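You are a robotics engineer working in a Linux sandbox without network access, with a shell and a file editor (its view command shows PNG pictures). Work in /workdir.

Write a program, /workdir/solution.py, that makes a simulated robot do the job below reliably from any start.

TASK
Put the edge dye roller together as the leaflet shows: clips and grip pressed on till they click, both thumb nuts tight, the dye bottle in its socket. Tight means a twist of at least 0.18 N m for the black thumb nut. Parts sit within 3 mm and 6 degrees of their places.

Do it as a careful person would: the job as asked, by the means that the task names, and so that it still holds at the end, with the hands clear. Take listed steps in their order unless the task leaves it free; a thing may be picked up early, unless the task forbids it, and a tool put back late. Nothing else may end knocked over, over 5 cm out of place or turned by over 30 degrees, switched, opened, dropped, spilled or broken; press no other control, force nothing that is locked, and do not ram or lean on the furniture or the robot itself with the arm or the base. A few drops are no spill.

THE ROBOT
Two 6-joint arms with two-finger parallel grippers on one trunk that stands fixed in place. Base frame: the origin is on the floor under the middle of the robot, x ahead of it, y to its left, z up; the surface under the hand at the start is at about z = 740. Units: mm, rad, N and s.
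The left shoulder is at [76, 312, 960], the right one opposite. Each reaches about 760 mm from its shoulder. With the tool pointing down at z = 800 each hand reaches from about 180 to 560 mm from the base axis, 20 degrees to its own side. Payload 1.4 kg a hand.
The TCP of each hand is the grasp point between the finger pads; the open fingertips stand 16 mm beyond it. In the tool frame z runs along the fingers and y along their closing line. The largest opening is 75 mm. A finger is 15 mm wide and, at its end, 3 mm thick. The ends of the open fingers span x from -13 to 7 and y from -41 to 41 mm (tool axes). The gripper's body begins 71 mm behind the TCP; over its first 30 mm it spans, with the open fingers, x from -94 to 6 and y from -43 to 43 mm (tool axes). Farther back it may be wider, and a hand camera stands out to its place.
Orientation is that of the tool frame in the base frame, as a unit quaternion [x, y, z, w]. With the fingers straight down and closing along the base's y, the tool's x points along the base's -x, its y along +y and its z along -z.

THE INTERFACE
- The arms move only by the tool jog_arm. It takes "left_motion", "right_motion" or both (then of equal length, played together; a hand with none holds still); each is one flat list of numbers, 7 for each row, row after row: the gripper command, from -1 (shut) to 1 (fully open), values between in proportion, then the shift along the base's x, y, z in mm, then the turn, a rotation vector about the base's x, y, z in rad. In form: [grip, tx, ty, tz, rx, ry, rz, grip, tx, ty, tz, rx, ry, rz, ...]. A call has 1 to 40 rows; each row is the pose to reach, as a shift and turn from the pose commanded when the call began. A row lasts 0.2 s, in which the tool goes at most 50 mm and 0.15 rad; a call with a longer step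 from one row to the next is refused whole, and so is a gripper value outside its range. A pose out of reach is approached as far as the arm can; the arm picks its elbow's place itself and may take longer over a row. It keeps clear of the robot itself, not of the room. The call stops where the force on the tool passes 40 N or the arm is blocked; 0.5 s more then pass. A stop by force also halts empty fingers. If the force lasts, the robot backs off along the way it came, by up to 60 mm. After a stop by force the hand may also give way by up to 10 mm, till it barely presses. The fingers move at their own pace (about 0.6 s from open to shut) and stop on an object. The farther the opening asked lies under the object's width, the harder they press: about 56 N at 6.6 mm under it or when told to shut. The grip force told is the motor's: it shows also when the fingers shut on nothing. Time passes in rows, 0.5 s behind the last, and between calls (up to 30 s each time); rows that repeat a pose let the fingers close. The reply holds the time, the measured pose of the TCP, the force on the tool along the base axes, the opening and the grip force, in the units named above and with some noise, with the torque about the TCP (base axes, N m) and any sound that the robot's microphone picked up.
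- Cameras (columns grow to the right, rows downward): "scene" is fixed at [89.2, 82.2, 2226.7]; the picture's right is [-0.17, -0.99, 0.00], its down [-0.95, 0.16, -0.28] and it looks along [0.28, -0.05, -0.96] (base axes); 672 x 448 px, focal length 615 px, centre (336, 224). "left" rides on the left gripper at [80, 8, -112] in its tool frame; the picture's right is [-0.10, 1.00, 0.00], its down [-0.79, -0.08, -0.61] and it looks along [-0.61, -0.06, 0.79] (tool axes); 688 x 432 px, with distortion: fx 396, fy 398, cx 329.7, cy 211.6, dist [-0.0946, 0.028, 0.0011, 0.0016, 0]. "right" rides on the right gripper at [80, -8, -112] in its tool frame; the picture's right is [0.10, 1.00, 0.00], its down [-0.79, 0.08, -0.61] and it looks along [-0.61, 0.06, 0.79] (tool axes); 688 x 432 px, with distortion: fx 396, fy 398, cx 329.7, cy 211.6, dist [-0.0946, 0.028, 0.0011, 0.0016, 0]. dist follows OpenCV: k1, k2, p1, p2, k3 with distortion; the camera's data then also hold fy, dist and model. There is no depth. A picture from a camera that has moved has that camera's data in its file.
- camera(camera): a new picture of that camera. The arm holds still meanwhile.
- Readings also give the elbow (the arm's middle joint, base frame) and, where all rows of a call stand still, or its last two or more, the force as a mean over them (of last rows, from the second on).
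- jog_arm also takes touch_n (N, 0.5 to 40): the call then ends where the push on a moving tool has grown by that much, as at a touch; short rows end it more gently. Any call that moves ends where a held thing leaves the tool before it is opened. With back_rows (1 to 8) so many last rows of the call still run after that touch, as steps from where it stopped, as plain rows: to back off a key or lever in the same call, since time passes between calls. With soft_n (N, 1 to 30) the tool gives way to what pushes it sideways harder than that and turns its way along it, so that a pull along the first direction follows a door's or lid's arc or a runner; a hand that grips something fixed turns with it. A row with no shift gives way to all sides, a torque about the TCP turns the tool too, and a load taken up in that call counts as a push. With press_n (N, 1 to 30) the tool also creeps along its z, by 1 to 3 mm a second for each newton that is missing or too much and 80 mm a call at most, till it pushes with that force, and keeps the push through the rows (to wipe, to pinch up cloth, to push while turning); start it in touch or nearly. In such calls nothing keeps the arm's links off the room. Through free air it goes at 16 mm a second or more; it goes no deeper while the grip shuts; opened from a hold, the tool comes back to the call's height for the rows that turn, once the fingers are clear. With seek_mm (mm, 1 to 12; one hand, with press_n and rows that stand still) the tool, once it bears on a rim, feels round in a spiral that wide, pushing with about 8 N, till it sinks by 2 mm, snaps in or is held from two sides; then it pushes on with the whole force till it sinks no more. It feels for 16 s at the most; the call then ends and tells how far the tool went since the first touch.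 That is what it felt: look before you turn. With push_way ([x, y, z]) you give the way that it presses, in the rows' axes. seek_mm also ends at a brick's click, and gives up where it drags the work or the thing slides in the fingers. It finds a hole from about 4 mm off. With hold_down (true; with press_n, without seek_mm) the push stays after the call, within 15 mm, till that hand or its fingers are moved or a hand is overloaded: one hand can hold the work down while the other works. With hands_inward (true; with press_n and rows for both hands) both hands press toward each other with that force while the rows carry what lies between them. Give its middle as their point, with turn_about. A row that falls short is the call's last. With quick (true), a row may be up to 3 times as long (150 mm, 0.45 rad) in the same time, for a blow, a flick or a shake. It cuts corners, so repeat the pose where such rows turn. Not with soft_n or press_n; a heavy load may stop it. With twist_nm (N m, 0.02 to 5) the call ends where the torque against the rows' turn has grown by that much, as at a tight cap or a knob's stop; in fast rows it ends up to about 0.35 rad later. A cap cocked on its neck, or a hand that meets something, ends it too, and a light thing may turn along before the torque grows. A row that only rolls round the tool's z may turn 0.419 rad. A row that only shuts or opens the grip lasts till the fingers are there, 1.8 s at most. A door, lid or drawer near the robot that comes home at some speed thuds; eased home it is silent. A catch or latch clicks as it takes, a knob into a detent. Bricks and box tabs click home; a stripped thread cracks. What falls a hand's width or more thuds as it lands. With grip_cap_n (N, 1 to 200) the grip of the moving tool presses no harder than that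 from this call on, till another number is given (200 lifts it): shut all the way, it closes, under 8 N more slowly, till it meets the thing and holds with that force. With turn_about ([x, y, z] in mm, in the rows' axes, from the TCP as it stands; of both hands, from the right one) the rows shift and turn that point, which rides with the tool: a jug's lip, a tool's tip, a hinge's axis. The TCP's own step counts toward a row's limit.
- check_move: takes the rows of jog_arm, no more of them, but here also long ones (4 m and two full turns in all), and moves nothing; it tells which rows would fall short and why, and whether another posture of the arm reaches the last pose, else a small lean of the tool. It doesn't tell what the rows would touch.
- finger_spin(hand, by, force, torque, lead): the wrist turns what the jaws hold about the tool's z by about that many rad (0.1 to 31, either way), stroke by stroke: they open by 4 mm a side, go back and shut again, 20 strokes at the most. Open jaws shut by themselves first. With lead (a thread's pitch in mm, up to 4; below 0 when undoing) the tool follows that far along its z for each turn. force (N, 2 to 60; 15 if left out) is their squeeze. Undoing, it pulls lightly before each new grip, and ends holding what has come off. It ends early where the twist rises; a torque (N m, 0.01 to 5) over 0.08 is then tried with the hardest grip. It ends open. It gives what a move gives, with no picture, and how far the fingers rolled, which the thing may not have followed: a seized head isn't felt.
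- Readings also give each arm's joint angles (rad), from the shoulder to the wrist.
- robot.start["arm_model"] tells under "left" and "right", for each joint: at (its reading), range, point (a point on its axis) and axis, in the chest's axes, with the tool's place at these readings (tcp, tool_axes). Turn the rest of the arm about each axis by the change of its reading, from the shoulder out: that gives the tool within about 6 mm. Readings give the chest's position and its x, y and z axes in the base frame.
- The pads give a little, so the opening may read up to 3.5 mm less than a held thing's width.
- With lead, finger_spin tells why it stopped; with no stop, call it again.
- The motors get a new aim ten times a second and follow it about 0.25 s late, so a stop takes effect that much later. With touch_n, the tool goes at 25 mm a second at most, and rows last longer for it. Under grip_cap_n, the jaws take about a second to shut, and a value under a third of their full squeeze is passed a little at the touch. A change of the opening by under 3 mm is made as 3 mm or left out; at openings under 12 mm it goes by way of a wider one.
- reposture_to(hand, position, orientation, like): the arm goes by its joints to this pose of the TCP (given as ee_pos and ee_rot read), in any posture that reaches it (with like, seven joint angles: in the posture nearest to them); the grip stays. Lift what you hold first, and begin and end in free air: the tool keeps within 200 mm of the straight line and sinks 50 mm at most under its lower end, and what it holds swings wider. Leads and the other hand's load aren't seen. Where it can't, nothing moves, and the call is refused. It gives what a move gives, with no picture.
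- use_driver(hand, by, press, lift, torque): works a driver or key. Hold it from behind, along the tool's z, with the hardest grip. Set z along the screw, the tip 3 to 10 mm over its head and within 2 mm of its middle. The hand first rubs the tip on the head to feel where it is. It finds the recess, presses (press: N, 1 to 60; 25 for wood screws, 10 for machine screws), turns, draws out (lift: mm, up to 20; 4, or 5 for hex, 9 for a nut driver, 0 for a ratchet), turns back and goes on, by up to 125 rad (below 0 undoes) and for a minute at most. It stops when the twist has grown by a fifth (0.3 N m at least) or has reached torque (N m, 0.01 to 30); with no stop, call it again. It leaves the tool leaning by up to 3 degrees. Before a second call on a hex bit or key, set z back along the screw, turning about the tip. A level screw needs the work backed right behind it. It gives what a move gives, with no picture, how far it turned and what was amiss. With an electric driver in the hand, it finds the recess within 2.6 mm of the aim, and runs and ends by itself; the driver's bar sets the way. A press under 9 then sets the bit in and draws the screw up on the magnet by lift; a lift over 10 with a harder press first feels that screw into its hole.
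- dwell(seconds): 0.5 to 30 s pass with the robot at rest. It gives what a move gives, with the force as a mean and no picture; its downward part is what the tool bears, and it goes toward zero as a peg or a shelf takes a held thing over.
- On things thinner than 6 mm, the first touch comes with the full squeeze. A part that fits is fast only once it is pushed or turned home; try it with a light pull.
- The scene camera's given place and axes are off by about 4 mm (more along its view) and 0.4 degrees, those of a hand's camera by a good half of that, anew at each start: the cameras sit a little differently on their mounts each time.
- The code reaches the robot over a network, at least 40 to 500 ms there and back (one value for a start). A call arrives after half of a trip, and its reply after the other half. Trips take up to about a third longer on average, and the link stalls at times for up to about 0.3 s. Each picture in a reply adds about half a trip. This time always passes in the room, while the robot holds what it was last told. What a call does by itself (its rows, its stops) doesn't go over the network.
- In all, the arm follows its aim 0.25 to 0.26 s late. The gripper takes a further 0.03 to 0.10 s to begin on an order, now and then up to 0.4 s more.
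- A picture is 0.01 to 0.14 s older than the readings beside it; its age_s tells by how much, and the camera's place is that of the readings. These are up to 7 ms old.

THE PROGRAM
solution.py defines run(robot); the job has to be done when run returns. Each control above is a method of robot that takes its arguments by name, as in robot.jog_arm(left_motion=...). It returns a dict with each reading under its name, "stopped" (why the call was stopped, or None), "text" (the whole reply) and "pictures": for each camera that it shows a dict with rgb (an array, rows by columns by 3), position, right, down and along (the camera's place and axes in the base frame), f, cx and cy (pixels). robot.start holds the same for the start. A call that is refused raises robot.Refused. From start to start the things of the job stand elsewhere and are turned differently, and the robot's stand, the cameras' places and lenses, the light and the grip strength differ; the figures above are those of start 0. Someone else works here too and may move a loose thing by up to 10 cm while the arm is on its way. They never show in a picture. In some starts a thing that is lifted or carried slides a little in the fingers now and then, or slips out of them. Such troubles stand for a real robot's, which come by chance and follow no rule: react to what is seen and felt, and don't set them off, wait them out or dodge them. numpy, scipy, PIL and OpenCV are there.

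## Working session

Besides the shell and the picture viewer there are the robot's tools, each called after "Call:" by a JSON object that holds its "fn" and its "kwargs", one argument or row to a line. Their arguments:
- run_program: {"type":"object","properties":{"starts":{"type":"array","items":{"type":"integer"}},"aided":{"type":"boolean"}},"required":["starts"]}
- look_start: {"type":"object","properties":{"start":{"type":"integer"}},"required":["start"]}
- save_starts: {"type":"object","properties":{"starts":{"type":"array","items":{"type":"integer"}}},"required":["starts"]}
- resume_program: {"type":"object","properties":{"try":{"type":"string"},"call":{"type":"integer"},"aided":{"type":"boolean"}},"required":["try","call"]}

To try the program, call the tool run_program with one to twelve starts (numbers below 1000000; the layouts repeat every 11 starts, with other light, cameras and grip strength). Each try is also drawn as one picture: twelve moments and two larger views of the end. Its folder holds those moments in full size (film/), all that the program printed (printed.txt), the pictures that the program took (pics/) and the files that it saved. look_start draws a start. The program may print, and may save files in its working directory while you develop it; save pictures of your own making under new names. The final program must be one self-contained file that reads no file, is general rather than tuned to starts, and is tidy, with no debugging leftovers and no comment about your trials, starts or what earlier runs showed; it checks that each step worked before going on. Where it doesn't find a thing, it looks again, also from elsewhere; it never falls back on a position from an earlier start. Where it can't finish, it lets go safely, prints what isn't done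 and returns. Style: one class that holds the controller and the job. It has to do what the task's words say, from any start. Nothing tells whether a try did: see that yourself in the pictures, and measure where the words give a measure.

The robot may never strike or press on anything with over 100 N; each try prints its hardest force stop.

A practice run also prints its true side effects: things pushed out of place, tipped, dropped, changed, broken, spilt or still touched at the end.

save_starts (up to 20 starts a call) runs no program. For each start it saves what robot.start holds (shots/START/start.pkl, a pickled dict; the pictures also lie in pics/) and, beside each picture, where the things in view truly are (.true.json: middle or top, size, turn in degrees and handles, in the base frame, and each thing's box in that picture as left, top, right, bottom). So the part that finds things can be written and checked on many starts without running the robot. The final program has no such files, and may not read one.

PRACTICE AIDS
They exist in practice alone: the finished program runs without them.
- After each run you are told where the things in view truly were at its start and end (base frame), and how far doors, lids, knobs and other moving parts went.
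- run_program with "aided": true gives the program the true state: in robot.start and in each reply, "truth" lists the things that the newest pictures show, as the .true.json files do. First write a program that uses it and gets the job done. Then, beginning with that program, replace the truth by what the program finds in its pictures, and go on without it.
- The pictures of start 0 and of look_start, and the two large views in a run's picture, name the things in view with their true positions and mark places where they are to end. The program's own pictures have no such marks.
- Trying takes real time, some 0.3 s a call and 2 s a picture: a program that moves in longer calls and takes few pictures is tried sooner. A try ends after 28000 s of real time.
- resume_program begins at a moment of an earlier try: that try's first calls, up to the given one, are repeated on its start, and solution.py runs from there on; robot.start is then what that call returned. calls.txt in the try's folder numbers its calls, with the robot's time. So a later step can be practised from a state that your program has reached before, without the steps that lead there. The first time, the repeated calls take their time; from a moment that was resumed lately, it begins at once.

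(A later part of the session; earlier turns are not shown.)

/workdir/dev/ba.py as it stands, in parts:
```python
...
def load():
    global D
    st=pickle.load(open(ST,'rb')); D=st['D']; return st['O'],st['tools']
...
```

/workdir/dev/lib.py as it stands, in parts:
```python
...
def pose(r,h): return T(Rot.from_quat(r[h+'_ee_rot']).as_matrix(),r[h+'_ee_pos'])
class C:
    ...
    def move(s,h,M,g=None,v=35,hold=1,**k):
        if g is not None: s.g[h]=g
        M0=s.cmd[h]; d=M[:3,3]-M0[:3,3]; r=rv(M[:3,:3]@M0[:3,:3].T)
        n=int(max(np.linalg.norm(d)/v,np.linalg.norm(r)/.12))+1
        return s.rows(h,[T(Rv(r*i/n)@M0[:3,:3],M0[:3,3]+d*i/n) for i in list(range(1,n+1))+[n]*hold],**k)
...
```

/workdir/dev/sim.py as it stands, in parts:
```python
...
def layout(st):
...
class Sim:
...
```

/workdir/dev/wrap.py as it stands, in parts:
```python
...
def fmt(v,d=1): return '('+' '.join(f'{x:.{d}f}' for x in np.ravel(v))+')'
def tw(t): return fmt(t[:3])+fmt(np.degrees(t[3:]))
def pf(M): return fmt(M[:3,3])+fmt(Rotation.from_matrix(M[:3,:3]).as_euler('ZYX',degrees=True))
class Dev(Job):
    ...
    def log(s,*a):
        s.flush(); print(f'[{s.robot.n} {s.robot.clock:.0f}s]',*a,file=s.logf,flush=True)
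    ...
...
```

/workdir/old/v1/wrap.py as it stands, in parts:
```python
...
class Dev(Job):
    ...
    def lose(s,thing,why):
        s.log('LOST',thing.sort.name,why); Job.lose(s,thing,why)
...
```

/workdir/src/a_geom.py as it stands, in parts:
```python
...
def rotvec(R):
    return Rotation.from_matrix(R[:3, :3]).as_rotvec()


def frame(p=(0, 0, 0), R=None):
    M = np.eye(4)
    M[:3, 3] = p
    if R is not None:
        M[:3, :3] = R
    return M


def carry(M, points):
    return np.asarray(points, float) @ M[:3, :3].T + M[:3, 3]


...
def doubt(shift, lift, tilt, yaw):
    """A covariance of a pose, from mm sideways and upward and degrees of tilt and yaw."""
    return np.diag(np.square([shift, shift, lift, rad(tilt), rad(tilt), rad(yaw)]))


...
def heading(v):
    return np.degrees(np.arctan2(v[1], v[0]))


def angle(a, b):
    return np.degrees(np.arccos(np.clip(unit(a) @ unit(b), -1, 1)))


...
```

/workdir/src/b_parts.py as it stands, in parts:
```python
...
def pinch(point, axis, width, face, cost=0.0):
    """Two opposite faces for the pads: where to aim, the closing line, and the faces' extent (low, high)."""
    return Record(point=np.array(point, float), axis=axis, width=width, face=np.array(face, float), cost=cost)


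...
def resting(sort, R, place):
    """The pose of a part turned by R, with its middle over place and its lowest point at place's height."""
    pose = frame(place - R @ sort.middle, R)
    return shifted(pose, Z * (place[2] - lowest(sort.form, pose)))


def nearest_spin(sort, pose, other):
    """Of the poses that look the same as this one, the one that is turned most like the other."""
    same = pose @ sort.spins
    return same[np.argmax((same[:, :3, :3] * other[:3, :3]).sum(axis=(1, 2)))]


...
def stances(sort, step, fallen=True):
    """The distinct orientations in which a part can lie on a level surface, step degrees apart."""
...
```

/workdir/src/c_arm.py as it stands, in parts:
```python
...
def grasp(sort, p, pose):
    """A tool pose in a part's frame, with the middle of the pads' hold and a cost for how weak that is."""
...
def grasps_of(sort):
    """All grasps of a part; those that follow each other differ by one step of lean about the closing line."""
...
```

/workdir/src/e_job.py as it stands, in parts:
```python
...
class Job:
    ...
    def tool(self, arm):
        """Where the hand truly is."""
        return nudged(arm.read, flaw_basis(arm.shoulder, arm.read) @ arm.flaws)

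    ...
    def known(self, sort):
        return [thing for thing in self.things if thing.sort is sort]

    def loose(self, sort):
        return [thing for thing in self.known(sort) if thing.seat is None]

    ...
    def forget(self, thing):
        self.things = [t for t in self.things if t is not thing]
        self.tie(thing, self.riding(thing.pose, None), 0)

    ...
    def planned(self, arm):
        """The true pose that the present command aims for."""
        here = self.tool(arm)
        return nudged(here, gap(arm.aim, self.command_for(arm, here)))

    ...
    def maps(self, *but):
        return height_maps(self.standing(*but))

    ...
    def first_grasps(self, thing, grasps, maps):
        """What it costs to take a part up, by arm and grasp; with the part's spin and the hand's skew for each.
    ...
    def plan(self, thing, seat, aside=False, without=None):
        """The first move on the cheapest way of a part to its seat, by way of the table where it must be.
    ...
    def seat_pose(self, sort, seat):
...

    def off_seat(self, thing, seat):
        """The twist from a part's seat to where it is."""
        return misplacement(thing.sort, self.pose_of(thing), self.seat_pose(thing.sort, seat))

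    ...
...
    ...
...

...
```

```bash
            if (start + onward).min() < min(cost, np.inf if aside else 1000):
                n, a, g = np.unravel_index((start + onward).argmin(), onward.shape)
                other = like[put[n, a, :, g].argmin(), g]
                goal = goals[n] @ sort.spins[spins[n, a, other]] @ grasps[other].pose @ inv(grasps[g].pose)
                goal, cost, seat = shifted(goal, Z * (TABLE - lowest(sort.form, goal))), (start + onward).min(), None
        if not np.isfinite(cost):
            return None
        return Record(thing=thing, arm=self.arms[a], grasp=grasps[g], spin=sort.spins[spin[a, g]], skew=skew[a, g],
                      goal=goal, end_spin=sort.spins[end_spin[a, g]], seat=seat, cost=cost)

    def hosts(self, sort, seat):
        """The fitted parts that are to take a part."""
        return [t for t in self.known(sort.host) if t.seat is not None and (len(sort.seats) == 1 or t.seat == seat)]

    def seat_pose(self, sort, seat):
        """Where a part is to go, given how far ahead or back the parts that take it have come to sit."""
        offsets = [misplacement(host.sort, host.pose, self.base.pose @ host.sort.seats[host.seat])[:3]
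                   @ self.base.pose[:3, 0] for host in self.hosts(sort, seat)]
        return self.base.pose @ shifted(sort.seats[seat], X * np.mean(offsets or 0))

    def off_seat(self, thing, seat):
        """The twist from a part's seat to where it is."""
        return misplacement(thing.sort, self.pose_of(thing), self.seat_pose(thing.sort, seat))

    def before_seat(self, thing, seat):
        """How far a part is before a seat, and its shift to the side of the way in, in the base's axes."""
        off = self.off_seat(thing, seat)[:3] @ self.base.pose[:3, :3]
        height = -off @ thing.sort.way
        return height, off + height * thing.sort.way

    def is_at(self, thing, seat, within):
        height, aside = self.before_seat(thing, seat)
        return norm(aside) < 6 and -5 < height < within

    def way_in(self, sort):
        return self.base.pose[:3, :3] @ sort.way

    # ------------------------------------------------------------ taking and letting go

    def stand_off(self, arm, pose, back=45):
        """Goes to where the camera overlooks what a hand at that pose would reach."""
        self.travel(arm, self.raised(arm, shifted(pose, 10 * Z - back * pose[:3, 2])))

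    def over(self, thing, tool):
        """The tool pose, moved up along its pads till the fingertips clear a part."""
        top = carry(thing.pose, thing.sort.form.corners)[:, 2].max()
        height = np.clip(top - carry(tool, FINGER_SKIN)[:, 2].min() + 5, 8, 45)
        return shifted(tool, height * unit(Z - tool[2, 1] * tool[:3, 1]))

    def lose(self, thing, why):
        """Gives a part up as missing, and keeps the poses where it most likely is."""
        sort, hints = thing.sort, [self.pose_of(thing)]
        if thing.arm:
            thing.arm.load = None
            places = [thing.origin] + [self.seat_pose(sort, seat) for seat in range(len(sort.seats))]
            hints = ([pose for pose in places if norm((pose - hints[0])[:2, 3]) < 30]
                     + [resting(sort, hints[0][:3, :3], np.r_[carry(hints[0], sort.middle)[:2], TABLE])])
        if thing.seat is None or sort is NUT:
            self.hints[sort.name] = hints
            self.forget(thing)
        raise RuntimeError(f'the {sort.name} {why}')

    def expect(self, arm, thing, least):
        self.look(arm, thing)
        if (thing.agreement or 0) < least:
            self.lose(thing, 'is not where it was')

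    def close_in(self, arm, thing, grasp, skew=0):
        """Brings the open fingers round a standing part."""
        def target():
            return self.skewed(thing, skew) @ grasp.pose

        arm.asked = WIDEST
        self.stand_off(arm, self.over(thing, target()))
        self.loosen(thing, doubt(1.5, 0.3, 0.5, 1.5))
        self.expect(arm, thing, SEEN)
        arm.asked = min(grasp.pinch.width + 2 * PICK_GAP + abs(skew) / 6, WIDEST)
        self.travel(arm, self.over(thing, target()))
        self.settle(arm, self.over(thing, target()), within=1.5)
        self.expect(arm, thing, GONE)
        self.creep(arm, target())
        for _ in range(3):
            self.look(arm, thing)
            if norm(gap(self.tool(arm), target()) * (1, 1, 1, 40, 40, 40)) < 1.7:
                break
            self.settle(arm, target())

    def slide_doubt(self, thing, slide, twist):
        """The covariance of a held part's pose after it may have slid between the pads."""
        carried = lever(thing.pose[:3, 3] - (0, 0, 9))
        sizes = np.r_[slide, 0.2 + slide / 20, slide, rad((0.3 + twist / 12, twist, 0.3 + twist / 12))]
        return carried @ np.diag(sizes ** 2) @ carried.T

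    def take_hold(self, arm, thing, pinch):
        """Shuts the fingers, which squares the part to the pads."""
        pose, thing.origin = inv(self.tool(arm)) @ thing.pose, thing.pose
        self.open_to(arm, 0)
        if not max(pinch.width - 4.5, 0.5) < arm.opening < pinch.width + 2:
            self.lose(thing, 'was missed')
        point, axis = carry(pose, pinch.point), pose[:3, :3] @ pinch.axis
        R = swing(axis, Y * np.sign(axis[1])) @ pose[:3, :3]
        thing.pose, thing.arm, thing.best = frame(point * (1, 0, 1) - R @ pinch.point, R), arm, 0.0
        arm.load, arm.width = thing, arm.opening
        self.tie(thing, self.riding(None, None), self.slide_doubt(thing, 1.0, 2.0) + doubt(0.3, 0.3, 0.5, 0.5))

    def check_hold(self, thing, *wanted, slide=1.0):
        """Measures a held part, and what lies beyond it; searches wider if it shows worse than it did."""
        self.loosen(thing, self.slide_doubt(thing, slide, 1.5 * slide))
        view = self.look(thing.arm, thing, *wanted)
        if (thing.agreement or 0) < max(SEEN, thing.best - 0.13):
            self.loosen(thing, self.slide_doubt(thing, 5, 12))
            self.measure(view, thing)
        thing.best = max(thing.best - 0.04, thing.agreement or 0)

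    def draw_out(self, thing):
        """Takes a held part straight out of the seat that it is at, or else straight up."""
        sort = thing.sort
        at_seat = any(self.is_at(thing, seat, sort.entry + 4) for seat in range(len(sort.seats)))
        self.creep(thing.arm, shifted(self.tool(thing.arm), 22 * (-self.way_in(sort) if at_seat else Z)))

    def pick(self, move):
        thing = move.thing
        thing.pose = thing.pose @ move.spin
        self.close_in(move.arm, thing, move.grasp, move.skew)
        self.take_hold(move.arm, thing, move.grasp.pinch)
        self.draw_out(thing)
        self.check_hold(thing)

    def unload(self, thing):
        """Counts a held part as standing where it is."""
        arm = thing.arm
        rows = self.riding(self.pose_of(thing), arm) + self.relative(arm, thing)
        thing.pose, thing.arm, arm.load = self.pose_of(thing), None, None
        self.tie(thing, rows, doubt(0.8, 0.8, 1.2, 1.2))

    def let_go(self, arm, thing):
        """Takes the push off, opens the fingers and draws them away from a part."""
        if thing.arm:
            self.unload(thing)
        tool = self.tool(arm)
        self.send(arm, line_to(arm.aim, arm.read, 15))
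        self.open_to(arm, arm.opening + 1 + 2 * RELEASE_GAP)
        self.creep(arm, within_reach(arm.shoulder, self.over(thing, tool)))
        self.stand_off(arm, self.planned(arm), 35)
        self.open_to(arm, WIDEST)

    def touch_down(self, thing):
        """Lowers a held part till it bears on something, and leaves it there to be found anew."""
        arm = thing.arm
        for _ in range(30):
            before = self.tool(arm)[2, 3]
            self.creep(arm, shifted(self.planned(arm), -6 * Z), pace=2)
            if self.tool(arm)[2, 3] - self.planned(arm)[2, 3] > 3.5 and before - self.tool(arm)[2, 3] < 3:
                break
        self.let_go(arm, thing)
        self.hints[thing.sort.name] = [thing.pose]
        self.forget(thing)

    def set_down(self, thing, goal):
        arm = thing.arm
        self.travel(arm, self.raised(arm, shifted(goal @ inv(thing.pose), 20 * Z)))
        self.check_hold(thing, slide=2)
        self.settle(arm, shifted(goal @ inv(thing.pose), 8 * Z), within=2)
        self.touch_down(thing)

    def put_aside(self, thing):
        """Brings a part, held or not, to a free place on the table."""
        if thing.arm:
            self.draw_out(thing)
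            self.check_hold(thing, slide=3)
        move = self.plan(thing, 0, aside=True)
        if not thing.arm:
            if move is None:
                raise RuntimeError(f'the {thing.sort.name} cannot be reached')
            self.pick(move)
        self.set_down(thing, move.goal if move else thing.origin)

    def back_off(self):
        """Frees the empty hands after a mishap, and lifts them clear."""
        for arm in self.arms:
            if not arm.load and not arm.parked:
                if arm.asked < arm.opening - 0.5:
                    self.open_to(arm, arm.opening + 2 * PICK_GAP)
                self.rise(arm, 35)

    # ------------------------------------------------------------ fitting
    # The cameras bring a part to within a millimetre or two of its way in; the rest is done by touch.

    def entering(self, move, height, aside=ORIGIN, twist=0.0):
        """The tool pose that holds a part at some height before its seat."""
        sort = move.thing.sort
        return (self.seat_pose(sort, move.seat) @ frame(aside - height * sort.way, turn(sort.way, twist))
                @ move.end_spin @ inv(move.thing.pose))

    def check_aim(self, move, slide):
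        self.check_hold(move.thing, self.base, *self.hosts(move.thing.sort, move.seat), slide=slide)

    def line_up(self, move):
        """Brings a held part just before its way in."""
        thing, arm = move.thing, move.arm
        self.check_aim(move, slide=2)
        home = shifted(self.entering(move, thing.sort.stop), 2.5 * Z)
        if self.room(arm, home) < -0.02 or not clearance(self.maps(), home[None], skin(arm.opening))[0]:
            raise RuntimeError(f'the {thing.sort.name} lies badly in the fingers')
        for _ in range(3):
            self.settle(arm, self.entering(move, thing.sort.entry + 6), within=1.1)
            self.check_aim(move, slide=0.3)
            if norm(np.r_[self.before_seat(thing, move.seat)[1], self.off_seat(thing, move.seat)[3:] * 40]) < 1.5:
                break
        self.note('lined up', thing, move.seat)

    def lower(self, move, aside):
        """Lets a part in by short steps till it bears on something; gives the height at which it does."""
        push = 0.4 * self.way_in(move.thing.sort)
        height = self.before_seat(move.thing, move.seat)[0]
        for _ in range(8):
            self.creep(move.arm, self.entering(move, height - 5, aside), pace=1.5, push=push)
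            before, height = height, self.before_seat(move.thing, move.seat)[0]
            self.note('lower', move.thing, move.seat)
            if height > before - 1.5 or height < -5:
                break
        return height

    def peck(self, move, level, aim, twist, force):
        """Lifts a part off the rim that it rests on, shifts it and bears down again."""
        way, aside = self.way_in(move.thing.sort), self.before_seat(move.thing, move.seat)[1]
        self.rock_through(move.arm, (self.entering(move, level + 1.5, aside), ORIGIN, 3),
                          (self.entering(move, level + 1.5, aim, twist), ORIGIN, 3),
                          (self.entering(move, level, aim, twist), 0.4 * way, 3),
                          (self.entering(move, level - 0.5, aim, twist), force * way, 4))
        self.note('peck', move.thing, move.seat, aim.round(1), float(force))

    def is_caught(self, move, level):
        """Whether a part, moved to and fro under a light push, is held from both sides."""
        sort, ends = move.thing.sort, []
        aside = self.before_seat(move.thing, move.seat)[1] * (0, 1, 1)
        for side in SIDES:
            self.rock_through(move.arm, (self.entering(move, level, aside + 6 * side * X), 0.8 * self.way_in(sort), 7))
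            ends.append(self.before_seat(move.thing, move.seat)[1][0])
        self.rock_through(move.arm, (self.entering(move, level, aside + np.mean(ends) * X), 0.8 * self.way_in(sort), 4))
        self.note('wiggle', move.thing, move.seat, np.round(ends, 1), float(ends[1] - ends[0]))
        return ends[1] - ends[0] < 2 * sort.slack[0] + 4

    def feel_in(self, move):
        """Lets a lined-up part in; where it lands on a rim, tries the likeliest places round about."""
        thing, sort = move.thing, move.thing.sort
        across = np.array([X, np.cross(sort.way, X)])
        takes = np.exp(-0.5 * np.square((PECKS[:, None] - PECKS) / sort.slack).sum(axis=2))
        odds = np.exp(-0.5 * np.square(norm(PECKS, axis=1) / 1.7))
        level, drift = np.inf, ORIGIN
        for step in range(15):
            height, aside = self.before_seat(thing, move.seat)
            if height < level - 1.3:
                level = self.lower(move, aside * (step > 0))
                if level < sort.stop + 5 and (sort not in (TROUGH, CLIP, NUT) or self.is_caught(move, level)):
                    here = self.entering(move, *self.before_seat(thing, move.seat))
                    self.rock_through(move.arm, (here, 3 * self.way_in(sort), 6), (here, 0.5 * self.way_in(sort), 4))
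                    self.note('in', thing, move.seat, step)
                    return True
                continue
            level = min(level, height)
            odds *= 1 - 0.9 * takes[norm(PECKS - across @ aside, axis=1).argmin()]
            aim = PECKS[(takes @ odds).argmax()] @ across
            self.peck(move, level, aim - drift, 0.5 * (step % 3 - 1), 3.5 if level < sort.entry - 5 else 2)
            drift = np.clip(drift + 0.4 * (self.before_seat(thing, move.seat)[1] - aim), -3, 3)
        return False

    def slide(self, arm, length):
        """Shifts what the fingers hold along the base's y, pushing harder while it lags."""
        way, force = self.base.pose[:3, 1], 0.0
        goal = shifted(self.tool(arm), way * length)
        for _ in range(9):
            self.rock_through(arm, (goal, way * force, 4), (goal, way * force, 2), (goal, ORIGIN, 3))
            left = (goal - self.tool(arm))[:3, 3] @ way
            self.note('slide', None, 0, float(length), float(force), float(left))
            if abs(left) < 0.7:
                break
            force = np.clip(force * (force * left > 0) + 0.3 * left + 0.2 * np.sign(left), -7, 7)

    def press(self, move):
        """Pushes a part on, harder each time; tells whether it was heard to snap."""
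        thing, arm = move.thing, move.arm
        self.check_aim(move, slide=1)
        aside = self.before_seat(thing, move.seat)[1]
        if abs(aside[1]) > 1:
            self.slide(arm, -aside[1])
        for force in thing.sort.press:
            here, push = self.tool(arm), force * self.way_in(thing.sort)
            self.rock_through(arm, (here, push, 9), (here, push, 3), (here, ORIGIN, 5))
            self.note('press', thing, move.seat, force)
            if any(sound in words for words in self.heard for sound in ('snap', 'click')):
                return True
        return False

    def insert(self, move):
        thing, sort = move.thing, move.thing.sort
        self.travel(move.arm, self.raised(move.arm, self.entering(move, sort.entry + 12)))
        for _ in range(3):
            self.line_up(move)
            self.heard = []
            if self.feel_in(move) and (not sort.press or self.press(move)):
                return
            self.draw_out(thing)
        raise RuntimeError(f'the {sort.name} does not go in')

    def count_in(self, thing, seat):
        """Takes a part as fitted; it and those before it may have come to lie anywhere within their play."""
        thing.seat, self.setbacks = seat, 0
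        for each in self.things:
            if each.seat is not None:
                sort, due = each.sort, self.base.pose @ each.sort.seats[each.seat]
                each.pose = nudged(each.pose, -misplacement(sort, each.pose, due) * (1, 1, sort is not NUT, 1, 1, 1))
                self.tie(each, self.riding(each.pose, self.base), sort.play)

    def sits(self, view, thing, seat):
        """Whether a picture shows a part in its seat as well as anywhere near it; if so, it counts as fitted."""
        sort = thing.sort
        free = self.measure(view, thing) or 0
        height = np.clip(self.before_seat(thing, seat)[0], 0, sort.stop)
        pose = shifted(nudged(thing.pose, -self.off_seat(thing, seat)), -height * self.way_in(sort))
        rows = self.riding(pose, self.base) - self.riding(pose, view.arm)
        fit = align(view.picture, self.camera_of(view.arm), sort.form, pose, sort.play + rows @ self.spread @ rows.T,
                    self.around(view.arm, thing), self.rng)
        self.note('released', thing, seat, f'{free:.2f}', f'{fit.agreement:.2f}' if fit else None, fit and misplacement(sort, fit.pose, pose)[:3].round(1))
        if not fit or fit.agreement < max(SEEN - 0.05, free - 0.05):
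            return False
        off = np.abs(misplacement(sort, fit.pose, pose)[:3])
        if (off > (2.5, 6 if sort is WIPER else 2.8, 3.5 if sort is NUT else 1.5)).any():
            return False
        self.count_in(thing, seat)
        self.measure(view, thing)
        thing.due = 'tighten' if sort is NUT else 'centre' if sort is WIPER and off[1] > 1.2 else None
        return True

    def centre(self, thing):
        """Sees that a fitted part lies midway between the cheeks, and slides it there if it doesn't."""
        sideways = np.diag(np.square(np.r_[2.5 * Y, ORIGIN]))
        for attempt in range(3):
            self.loosen(thing, sideways)
            self.go_and_look(carry(thing.pose, thing.sort.middle), self.base, thing, away=210)
            off = self.before_seat(thing, thing.seat)[1][1]
            self.note('centre', thing, thing.seat, thing.agreement)
            if (thing.agreement or 0) > SEEN and abs(off) < 1.2 + 0.5 * attempt:
                thing.due = None
                return self.count_in(thing, thing.seat)
            move = self.plan(thing, thing.seat)
            if move is None:
                break
            thing.pose = thing.pose @ move.spin
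            self.close_in(move.arm, thing, move.grasp)
            self.open_to(move.arm, 0)
            for _ in range(3):
                self.loosen(thing, sideways)
                self.look(move.arm, self.base, thing)
                off = self.before_seat(thing, thing.seat)[1][1]
                self.note('centring', thing, thing.seat, thing.agreement)
                if abs(off) < 0.7:
                    break
                self.slide(move.arm, -off)
                thing.pose = shifted(thing.pose, -off * self.base.pose[:3, 1])
            self.let_go(move.arm, thing)
        raise RuntimeError(f'the {thing.sort.name} is not in the middle')

    # ------------------------------------------------------------ the nuts

    def best_stroke(self, nut):
        """The arm and grasp that allow a long and easy turn of a nut, with that turn's first angle and its length."""
        grasps = [g for g in grasps_of(NUT) if g.pinch is NUT.pinches[0]]
        costs = self.grasp_costs(NUT, grasps, [self.seat_pose(NUT, nut.seat)], self.maps(nut), RELEASE_GAP + 1, 8)[0]
        best = (np.inf,)
        for count in range(2, 14):
            worst = np.max([np.roll(costs, k, axis=2) for k in range(count + 1)], axis=0)
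            best = min(best, (worst.min() - 6 * np.log(count), *np.unravel_index(worst.argmin(), worst.shape), count))
        if not np.isfinite(best[0]):
            raise RuntimeError('the nut cannot be turned')
        _, a, g, first, count = best
        return self.arms[a], grasps[g], first * 15, count * 15

    def holds_twist(self, arm):
        """Whether the nut in the fingers stands a twist well over what counts as tight."""
        here, twist = self.tool(arm), np.r_[-Z, -600 * Z]
        self.rock_through(arm, (here, twist, 4), (here, twist, 3))
        self.note('twist', None, 0, arm.torque, arm.opening)
        return arm.torque[2] > 0.34

    def tighten(self, nut):
        """Screws a nut down, stroke by stroke, till it stands a firm twist."""
        arm, grasp, first, sweep = self.best_stroke(nut)
        self.note('strokes', nut, nut.seat, arm.name, first, sweep, angle(grasp.pose[:3, 2], -Z))
        nut.pose = frame(nut.pose[:3, 3], self.base.pose[:3, :3] @ turn(Z, first))
        self.close_in(arm, nut, grasp)
        angles, turned = np.r_[0, sweep * eased(rad(sweep) * 300, 42)], 0.0
        for stroke in range(3600 // sweep):
            upright = frame(nut.pose[:3, 3], self.base.pose[:3, :3])
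            path = [upright @ frame(R=turn(Z, first - a)) @ grasp.pose for a in angles]
            free = self.open_to(arm, 0, [self.command_for(arm, pose, -Z) for pose in path[1:]], twist_nm=0.3)
            if abs(arm.opening - grasp.pinch.width) > 4:
                self.lose(nut, 'has come off its stud')
            done = int(np.argmin([distance(self.tool(arm), pose) for pose in path]))
            turned += angles[done]
            self.note('stroke', nut, nut.seat, stroke, free, float(turned), arm.torque, arm.force, gap(self.tool(arm), path[done])[:3].round(1))
            if (not free or arm.torque[2] > 0.25) and self.holds_twist(arm):
                break
            nut.pose = shifted(nut.pose, -Z * np.clip(self.before_seat(nut, nut.seat)[0], 0, angles[done] / 360))
            self.open_to(arm, grasp.pinch.width + 2 * RELEASE_GAP + 2,
                         [self.command_for(arm, pose) for pose in path[done::-1]])
            if stroke % 4 == 0:
                self.loosen(nut, doubt(0.2, 0.7, 0.3, 0))
                self.look(arm, self.base, nut)
        else:
            self.lose(nut, 'does not get tight')
        self.let_go(arm, nut)
        self.loosen(nut, doubt(0.3, 1.5, 0.5, 0))
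        self.look(arm, self.base, nut)
        self.note('tight', nut, nut.seat, float(turned), nut.agreement)
        if turned < 4 * 360 and self.before_seat(nut, nut.seat)[0] > 4:
            raise RuntimeError('the nut binds above its seat')
        nut.due = None

    # ------------------------------------------------------------ the order of the work

    def make_room(self, thing, seat):
        """Puts aside a loose part that keeps the hands from another one."""
        ends = (thing.pose, self.seat_pose(thing.sort, seat))
        others = [(min(norm((other.pose - end)[:3, 3]) for end in ends), other)
                  for sort in LOOSE for other in self.loose(sort) if other is not thing]
        for away, other in sorted(others, key=lambda pair: pair[0]):
            if away < 250 and self.plan(thing, seat, without=other):
                return self.put_aside(other)
        self.lose(thing, 'cannot be brought to its place')

    def install(self, sort):
        """Brings a part of a sort to a free seat, or to the table where it has to be taken another way."""
        taken = {thing.seat for thing in self.known(sort)}
        pairs = [(thing, seat) for thing in self.loose(sort) for seat in range(len(sort.seats)) if seat not in taken]
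        for thing, seat in pairs:
            if not sort.press and self.is_at(thing, seat, sort.stop + 4):
                view = self.go_and_look(carry(thing.pose, sort.middle), self.base, away=210, side=1, but=thing)
                if self.sits(view, thing, seat):
                    return
        moves = [move for move in (self.plan(*pair) for pair in pairs) if move]
        if not moves:
            return self.make_room(*pairs[0])
        move = min(moves, key=lambda m: m.cost)
        thing = move.thing
        self.pick(move)
        if move.seat is None:
            return self.set_down(thing, move.goal)
        self.insert(move)
        self.unload(thing)
        if sort.press:
            self.count_in(thing, move.seat)
        if sort is GRIP:
            self.known(ROLLER)[0].due = 'centre'
        self.let_go(move.arm, thing)
        if not sort.press and not self.sits(self.look(move.arm, self.base, but=thing), thing, move.seat):
            raise RuntimeError(f'the {sort.name} does not seem to sit')

    def lies_on_base(self, thing):
        corners = carry(inv(self.base.pose) @ thing.pose, thing.sort.form.corners)
        return thing.seat is None and (np.abs(corners[:, :2]) < (82, 102)).all(axis=1).any()

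    def next_chore(self):
        """What the state of the work calls for first, as words, a method and its subject; None when all is done."""
        for arm in self.arms:
            if arm.load:
                return f'put the {arm.load.sort.name} down', self.put_aside, arm.load
        for sort in FIXTURES + LOOSE + STEPS:
            if len(self.known(sort)) < max(1, len(sort.seats)):
                return f'find the {sort.name}', self.find, sort
        for thing in self.things:
            if thing.due:
                return f'{thing.due} the {thing.sort.name}', getattr(self, thing.due), thing
        to_fit = [sort for sort in STEPS if self.loose(sort)]
        for sort in to_fit[1:]:
            for thing in filter(self.lies_on_base, self.known(sort)):
                return f'take the {sort.name} off the base', self.put_aside, thing
        return (f'fit the {to_fit[0].name}', self.install, to_fit[0]) if to_fit else None

    def work(self):
        """Does chore after chore, and takes each up anew after a mishap, till all is done or one won't succeed."""
        effort = Counter()
        while (chore := self.next_chore()) and effort[chore[0]] < PATIENCE:
            words, method, subject = chore
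            self.note(words, None, 0)
            effort[words] += 1
            try:
                method(subject)
            except (RuntimeError, self.robot.Refused) as mishap:
                print(f'While trying to {words}: {mishap}.')
                self.note('MISHAP', None, 0, mishap)
                effort[words] += 5 if method == self.find else 1
                self.setbacks += 1
                self.back_off()
        if chore:
            left = [sort.name for sort in STEPS
                    if sum(t.seat is not None and not t.due for t in self.known(sort)) < len(sort.seats)]
            print(f'Could not {chore[0]}. Not done: {", ".join(left)}.')
        self.stand_clear()

    def stand_clear(self):
        for arm in sorted(self.arms, key=lambda each: each.load is None):
            try:
                if arm.load:
                    self.touch_down(arm.load)
                self.park(arm)
            except (RuntimeError, self.robot.Refused) as mishap:
                print(f'While clearing the hands: {mishap}.')


def run(robot):
    Job(robot).work()
EOF
python3 tmp/e2.py; cat > tmp/e3.py <<'EOF'
exec(open('/workdir/dev/ed.py').read())
W='dev/wrap.py'
method('find','''
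    def find(s,sort):
        Job.find(s,sort); t=s.known(sort)[-1]; s.log('FOUND',sort.name,pf(t.pose))
''',W)
method('note','''
    def note(s,what,thing,seat,*x):
        x=[round(v,2) if isinstance(v,float) else v for v in x]
        if thing is None: return s.log(('== ' if not x else '')+what,*x)
        a=thing.arm; s.log(what,thing.sort.name,seat,tw(s.off_seat(thing,seat)),*x,*(('F',fmt(a.force),'lag',fmt(s.tool(a)[:3,3]-s.planned(a)[:3,3])) if a else ()))
''',W)
method('pick','''
    def pick(s,move):
        thing=move.thing; T=thing.pose@move.spin@move.grasp.pose; G=move.goal@move.grasp.pose
        s.log('PICK',thing.sort.name,pf(thing.pose),move.arm.name,'seat',move.seat,f'cost {move.cost:.1f} w {move.grasp.pinch.width} skew {move.skew} z',fmt(T[:3,2],2),'x',fmt(T[:3,0],2),'-> z',fmt(G[:3,2],2),'x',fmt(G[:3,0],2)); Job.pick(s,move)
        s.log('held',f'open {move.arm.opening}','vs plan',tw(gap(thing.pose@move.grasp.pose,np.eye(4))))
''',W)
s=open('/workdir/dev/wrap.py').read().replace('\n\n    def','\n    def'); open('/workdir/dev/wrap.py','w').write(s)
EOF
cp dev/wrap.py old/v1/wrap.py; python3 tmp/e3.py; diff old/v1/wrap.py dev/wrap.py | head -60
```

```text
54,79c54,55
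<     def find(s,sort,near=()):
<         t=Job.find(s,sort,near); s.log('FOUND',sort.name,pf(t.pose)); return t
<     def note(s,what,thing,seat,*x):
<         a=thing.arm; s.log(what,thing.sort.name,seat,tw(s.off_seat(thing,seat)),*[round(v,1) if isinstance(v,float) else v for v in x],*(('F',fmt(a.force),'lag',fmt(s.tool(a)[:3,3]-s.planned(a)[:3,3])) if a else ()))
<     def pick(s,thing,move):
<         T=thing.pose@move.spin@move.grasp.pose; G=move.goal@move.grasp.pose
<         s.log('PICK',thing.sort.name,pf(thing.pose),move.arm.name,'seat',move.seat,f'cost {move.cost:.1f} w {move.grasp.pinch.width} z',fmt(T[:3,2],2),'x',fmt(T[:3,0],2),'-> z',fmt(G[:3,2],2),'x',fmt(G[:3,0],2)); Job.pick(s,thing,move)
<         s.log('held',f'open {move.arm.opening}','vs plan',tw(gap(thing.pose@move.grasp.pose,np.eye(4))))
<     def lose(s,thing,why):
<         s.log('LOST',thing.sort.name,why); Job.lose(s,thing,why)
<     def go(s,fn,limit=2400):
<         lib.watchdog(limit)
<         try: fn()
<         except BaseException: s.log(traceback.format_exc()); print(traceback.format_exc()[-700:])
<         s.snapshot(); s.log('END cpu',round(time.process_time()-s.t0))
<         for a in s.arms: s.log(a.name,'flaws',fmt(np.degrees(a.flaws[:6])))
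< def restore(run,n):
<     """the job as it was after call n of a run (offline)"""
<     j=Job.__new__(Job); j.__dict__.update(loads(open(f'/workdir/runs/{run}/st/{n}.pkl','rb').read())); return j
< def picture(run,k):
<     d=f'/workdir/runs/{run}'
<     if os.path.exists(f'{d}/st/p{k}.pkl'):
<         p,h=pickle.load(open(f'{d}/st/p{k}.pkl','rb')); p['rgb']=cv2.imdecode(p['rgb'],1); return p,h
<     calls=[int(l.split()[0]) for l in open(d+'/calls.txt') if 'camera' in l]
<     f=[x for x in sorted(glob.glob(d+'/pics/*.json')) if '/000_' not in x and 'true' not in x][calls.index(k)]; p=json.load(open(f)); p={a:(np.array(b) if isinstance(b,list) else b) for a,b in p.items()}
<     p['rgb']=cv2.imread(f[:-5]+'.png')[:,:,::-1].copy(); return p,f[:-5].split('_')[-1]
---
>     def find(s,sort):
>         Job.find(s,sort); t=s.known(sort)[-1]; s.log('FOUND',sort.name,pf(t.pose))Traceback (most recent call last):
  File "/workdir/tmp/e3.py", line 7, in <module>
    method('note','''
    ~~~~~~^^^^^^^^^^^
        def note(s,what,thing,seat,*x):
        ^^^^^^^^^^^^^^^^^^^^^^^^^^^^^^^
    ...<2 lines>...
            a=thing.arm; s.log(what,thing.sort.name,seat,tw(s.off_seat(thing,seat)),*x,*(('F',fmt(a.force),'lag',fmt(s.tool(a)[:3,3]-s.planned(a)[:3,3])) if a else ()))
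            ^^^^^^^^^^^^^^^^^^^^^^^^^^^^^^^^^^^^^^^^^^^^^^^^^^^^^^^^^^^^^^^^^^^^^^^^^^^^^^^^^^^^^^^^^^^^^^^^^^^^^^^^^^^^^^^^^^^^^^^^^^^^^^^^^^^^^^^^^^^^^^^^^^^^^^^^^^^^
    ''',W)
    ^^^^^^
  File "<string>", line 6, in method
AssertionError: note
```

```bash
cd /workdir; cp old/v1/wrap.py dev/wrap.py; python3 - <<'EOF'
s=open('/workdir/dev/wrap.py').read()
a=s.index("    def find(s,sort,near=()):"); b=s.index("    def lose(s,thing,why):")
s=s[:a]+'''    def find(s,sort):
        Job.find(s,sort); t=s.known(sort)[-1]; s.log('FOUND',sort.name,pf(t.pose))
    def note(s,what,thing,seat,*x):
        x=[round(v,2) if isinstance(v,float) else v for v in x]
        if thing is None: return s.log(('== ' if not x else '')+what,*x)
        a=thing.arm; s.log(what,thing.sort.name,seat,tw(s.off_seat(thing,seat)),*x,*(('F',fmt(a.force),'lag',fmt(s.tool(a)[:3,3]-s.planned(a)[:3,3])) if a else ()))
    def pick(s,move):
        thing=move.thing; T=thing.pose@move.spin@move.grasp.pose; G=move.goal@move.grasp.pose
        s.log('PICK',thing.sort.name,pf(thing.pose),move.arm.name,'seat',move.seat,f'cost {move.cost:.1f} w {move.grasp.pinch.width} skew {move.skew} z',fmt(T[:3,2],2),'x',fmt(T[:3,0],2),'-> z',fmt(G[:3,2],2),'x',fmt(G[:3,0],2)); Job.pick(s,move)
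        s.log('held',f'open {move.arm.opening}','vs plan',tw(gap(thing.pose@move.grasp.pose,np.eye(4))))
'''+s[b:]
open('/workdir/dev/wrap.py','w').write(s)
EOF
cat > tmp/t6.py <<'EOF'
exec(open('/workdir/dev/sim.py').read().split("if __name__")[0])
for st in map(int,sys.argv[1:]):
    j=Job(Sim(st)); o=f'L{st}'; t0=time.time()
    for s,M in layout(st): j.add(s,M,doubt(1,1,1,1))
    b=j.things[0].pose
    for t in list(j.things):
        if t.sort in LOOSE and j.lies_on_base(t):
            m=j.plan(t,0,aside=True); o+=f' aside {t.sort.name} '+('NONE' if m is None else f'{m.cost:.0f}')
            j.forget(t); j.add(t.sort,resting(t.sort,LEVEL,np.r_[m.goal[:2,3] if m else (330,200),740.]),doubt(1,1,1,1))
    for sort in STEPS:
        for _ in range(len(sort.seats)):
            o+=f' {sort.name[:3]}:'
            for k in range(4):
                taken={t.seat for t in j.known(sort)}; pairs=[(t,q) for t in j.loose(sort) for q in range(len(sort.seats)) if q not in taken]
                ms=[m for m in (j.plan(*p) for p in pairs) if m]
                if not ms: o+='NONE'; t,seat=pairs[0]; t.pose=j.seat_pose(sort,seat); break
                m=min(ms,key=lambda m:m.cost); t,seat=m.thing,m.seat
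                T=m.goal@m.grasp.pose; o+=f'{m.arm.name[0]}{m.cost:.0f}/{angle(T[:3,2],-Z):.0f}'+(f's{m.skew}' if m.skew else ''); t.pose=m.goal
                if m.seat is not None: break
                o+='>'; R=min(stances(sort,2,False),key=lambda R:norm(rotvec(nearest_spin(sort,frame(R=R),t.pose)[:3,:3]@t.pose[:3,:3].T))); t.pose=resting(sort,R,np.r_[carry(t.pose,sort.middle)[:2],740])
            t.seat=seat
            if sort is NUT:
                try: a,g,f,sw=j.best_stroke(t); o+=f'[{a.name[0]}{sw}/{angle(g.pose[:3,2],-Z):.0f}]'
                except RuntimeError: o+='[NOSTROKE]'
            if sort is GRIP:
                m=j.plan(j.known(ROLLER)[0],0); o+='[cen '+('NONE' if m is None else f'{m.cost:.0f} {m.seat}')+']'
    print(o,round(time.time()-t0),flush=True)
EOF
(timeout 550 python3 tmp/t6.py 0 1 2 3 4 > tmp/o1.txt 2>&1 &) ; timeout 550 python3 tmp/t6.py 5 6 7 8 9 10 2>&1 | tail -20; sleep 5; cat tmp/o1.txt
```

```text
L5 tro:l3/38 che:l2/30 che:l3/45 rol:r1/23 wip:l7/45 cli:l6/38 cli:NONE gri:r2/15[cen 1 0] pla:r11/53 fen:r2/30 nut:r1/8[r195/8] nut:l3/45[r90/45] bot:l3/53 9
L6 aside bottle 14 tro:l2/30 che:l2/15 che:l2/30 rol:l1/38 wip:l6/30 cli:l3/0 cli:r5/38 gri:r3/38[cen 1 0] pla:r11/45 fen:r6/38 nut:r3/45[l195/8] nut:l3/45[l75/38] bot:l1/23 5
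L7 tro:l2/30 che:l2/30 che:l2/38 rol:r2/45 wip:l7/38 cli:l5/38 cli:l9/30 gri:r3/33[cen 2 0] pla:r11/53 fen:r3/53 nut:r2/38[l150/30] nut:r17/53>l3/45[l60/45] bot:l2/45 8
L8 tro:l6/30 che:l2/30 che:l3/45 rol:r1/23 wip:l7/45 cli:r3/0 cli:l7/30 gri:r2/15[cen 1 0] pla:r11/53 fen:r2/23 nut:r23/45>l3/68[r90/53] nut:NONE[r195/8] bot:l1/38 14
L9 tro:l3/23 che:l1/15 che:l2/30 rol:r1/38 wip:l6/30 cli:l6/38 cli:l25/30>l3/0 gri:r3/38[cen 1 0] pla:r11/53 fen:r3/45 nut:l1/0[l195/8] nut:r5/45[l75/38] bot:l1/23 6
L10 tro:l3/38 che:l1/0 che:l1/8 rol:l1/23 wip:l7/23 cli:l2/0 cli:l5/15 gri:r6/45[cen 1 0] pla:l11/53 fen:r12/8>l1/0 nut:l2/23[l195/8] nut:l9/53[l165/23] bot:l0/0 4
L0 tro:l3/38 che:l2/30 che:l3/45 rol:r1/23 wip:l7/45 cli:l17/30>r3/0 cli:NONE gri:r2/8[cen 1 0] pla:r11/53 fen:r2/30 nut:r1/8[r195/8] nut:r3/45[r90/45] bot:l1/30 14
L1 tro:r6/45 che:l3/53 che:l12/15>r2/15 rol:r1/0 wip:l21/30>r5/15 cli:r3/0 cli:NONE gri:r1/0[cen 1 0] pla:r4/0 fen:r1/15 nut:r1/0[r195/0] nut:r2/38[r150/30] bot:r3/45 8
L2 aside clip 14 tro:l2/30 che:l2/23 che:l2/38 rol:r1/30 wip:l7/38 cli:l6/15 cli:r29/45s12>l5/38 gri:r3/45[cen 1 0] pla:r11/53 fen:r2/30 nut:l1/8[l195/8] nut:l2/38[l90/45] bot:l14/8>l2/60 10
L3 tro:l3/38 che:l2/30 che:l3/45 rol:r1/23 wip:l7/45 cli:l6/38 cli:l21/45s-24 gri:r2/15[cen 1 0] pla:r11/53 fen:r2/30 nut:r2/30[r195/8] nut:r3/45[r90/45] bot:l2/53 6
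L4 tro:l20/38>l3/38 che:l2/30 che:l3/45 rol:r1/23 wip:l7/45 cli:l6/38 cli:l32/30s12>l7/30 gri:r2/15[cen 1 0] pla:r11/53 fen:r2/23 nut:r1/8[r195/8] nut:r2/38[r90/45] bot:l1/30 8
```

```bash
cd /workdir; cat > tmp/t7.py <<'EOF'
exec(open('/workdir/dev/sim.py').read().split("if __name__")[0])
for st in range(11):
    j=Job(Sim(st)) if st==0 else j; j.things=[]
    for s,M in layout(st): j.add(s,M,doubt(1,1,1,1))
    T=json.load(open(f'/workdir/shots/{st}/pics/000_scene.true.json'))['things']
    print(f'L{st}',' '.join(f"{x['name'].split()[-1]}{fmt(x['centre'],0)}y{x['yaw']:.0f}t{x['tilt']:.0f}" for x in T if NAMES[x['name']] in (CLIP,NUT)))
    for sort in (CLIP,NUT):
      for t in j.known(sort):
        c,sp,sk=j.first_grasps(t,grasps_of(sort),j.maps(t))
        if c.min()>8: print('    ',sort.name,pf(t.pose),'best',c.min(1),'n',np.isfinite(c).sum(1),'dist',[round(norm((t.pose[:3,3]-a.shoulder)[:2])) for a in j.arms],'az',[round(heading(t.pose[:3,3]-a.shoulder)) for a in j.arms])
EOF
timeout 300 python3 tmp/t7.py
```

```text
L0 clip(428 35 747)y153t180 clip(653 175 747)y-17t0 nut(352 -235 752)y-77t0 nut(682 -122 752)y-34t0
L1 clip(446 -318 747)y143t0 clip(655 43 747)y115t0 nut(344 -206 752)y-35t0 nut(667 -337 752)y-46t0
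     clip (655.0 43.0 740.0)(-155.0 0.0 0.0) best [inf inf] n [0 0] dist [648, 687] az [-23, 30]
L2 clip(660 -21 747)y33t0 clip(526 -1 759)y98t0 nut(362 -116 752)y-31t0 nut(364 -20 752)y111t0
     clip (660.0 -21.0 740.0)(123.0 0.0 0.0) best [  inf 10.03] n [0 4] dist [681, 662] az [-28, 25]
L3 clip(662 180 747)y-27t0 clip(428 284 747)y176t0 nut(585 -581 752)y-7t0 nut(703 -226 752)y-65t0
L4 clip(576 418 747)y-70t0 clip(406 68 747)y77t90 nut(379 -62 752)y152t0 nut(404 -159 752)y-92t0
L5 clip(407 247 747)y120t0 clip(669 -50 747)y153t0 nut(662 104 752)y-11t0 nut(387 -67 752)y148t0
     clip (669.0 -50.0 740.0)(-117.0 0.0 0.0) best [inf inf] n [0 0] dist [703, 658] az [-30, 22]
L6 clip(426 52 747)y-35t0 clip(424 232 756)y30t0 nut(682 114 752)y-48t0 nut(654 -62 752)y-104t0
L7 clip(503 173 747)y-104t0 clip(630 168 747)y48t0 nut(530 -494 752)y-33t0 nut(735 -214 752)y127t0
L8 clip(418 8 747)y-54t0 clip(552 435 747)y111t0 nut(650 -57 752)y107t0 nut(616 -237 752)y-159t180
     nut (650.0 -57.0 740.0)(-163.0 0.0 0.0) best [inf inf] n [0 0] dist [690, 638] az [-31, 22]
L9 clip(432 280 747)y169t90 clip(667 241 747)y-138t0 nut(351 -14 752)y19t0 nut(690 -75 752)y-8t0
L10 clip(384 602 747)y66t0 clip(423 368 748)y51t27 nut(661 -49 761)y64t0 nut(591 104 752)y33t0
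```

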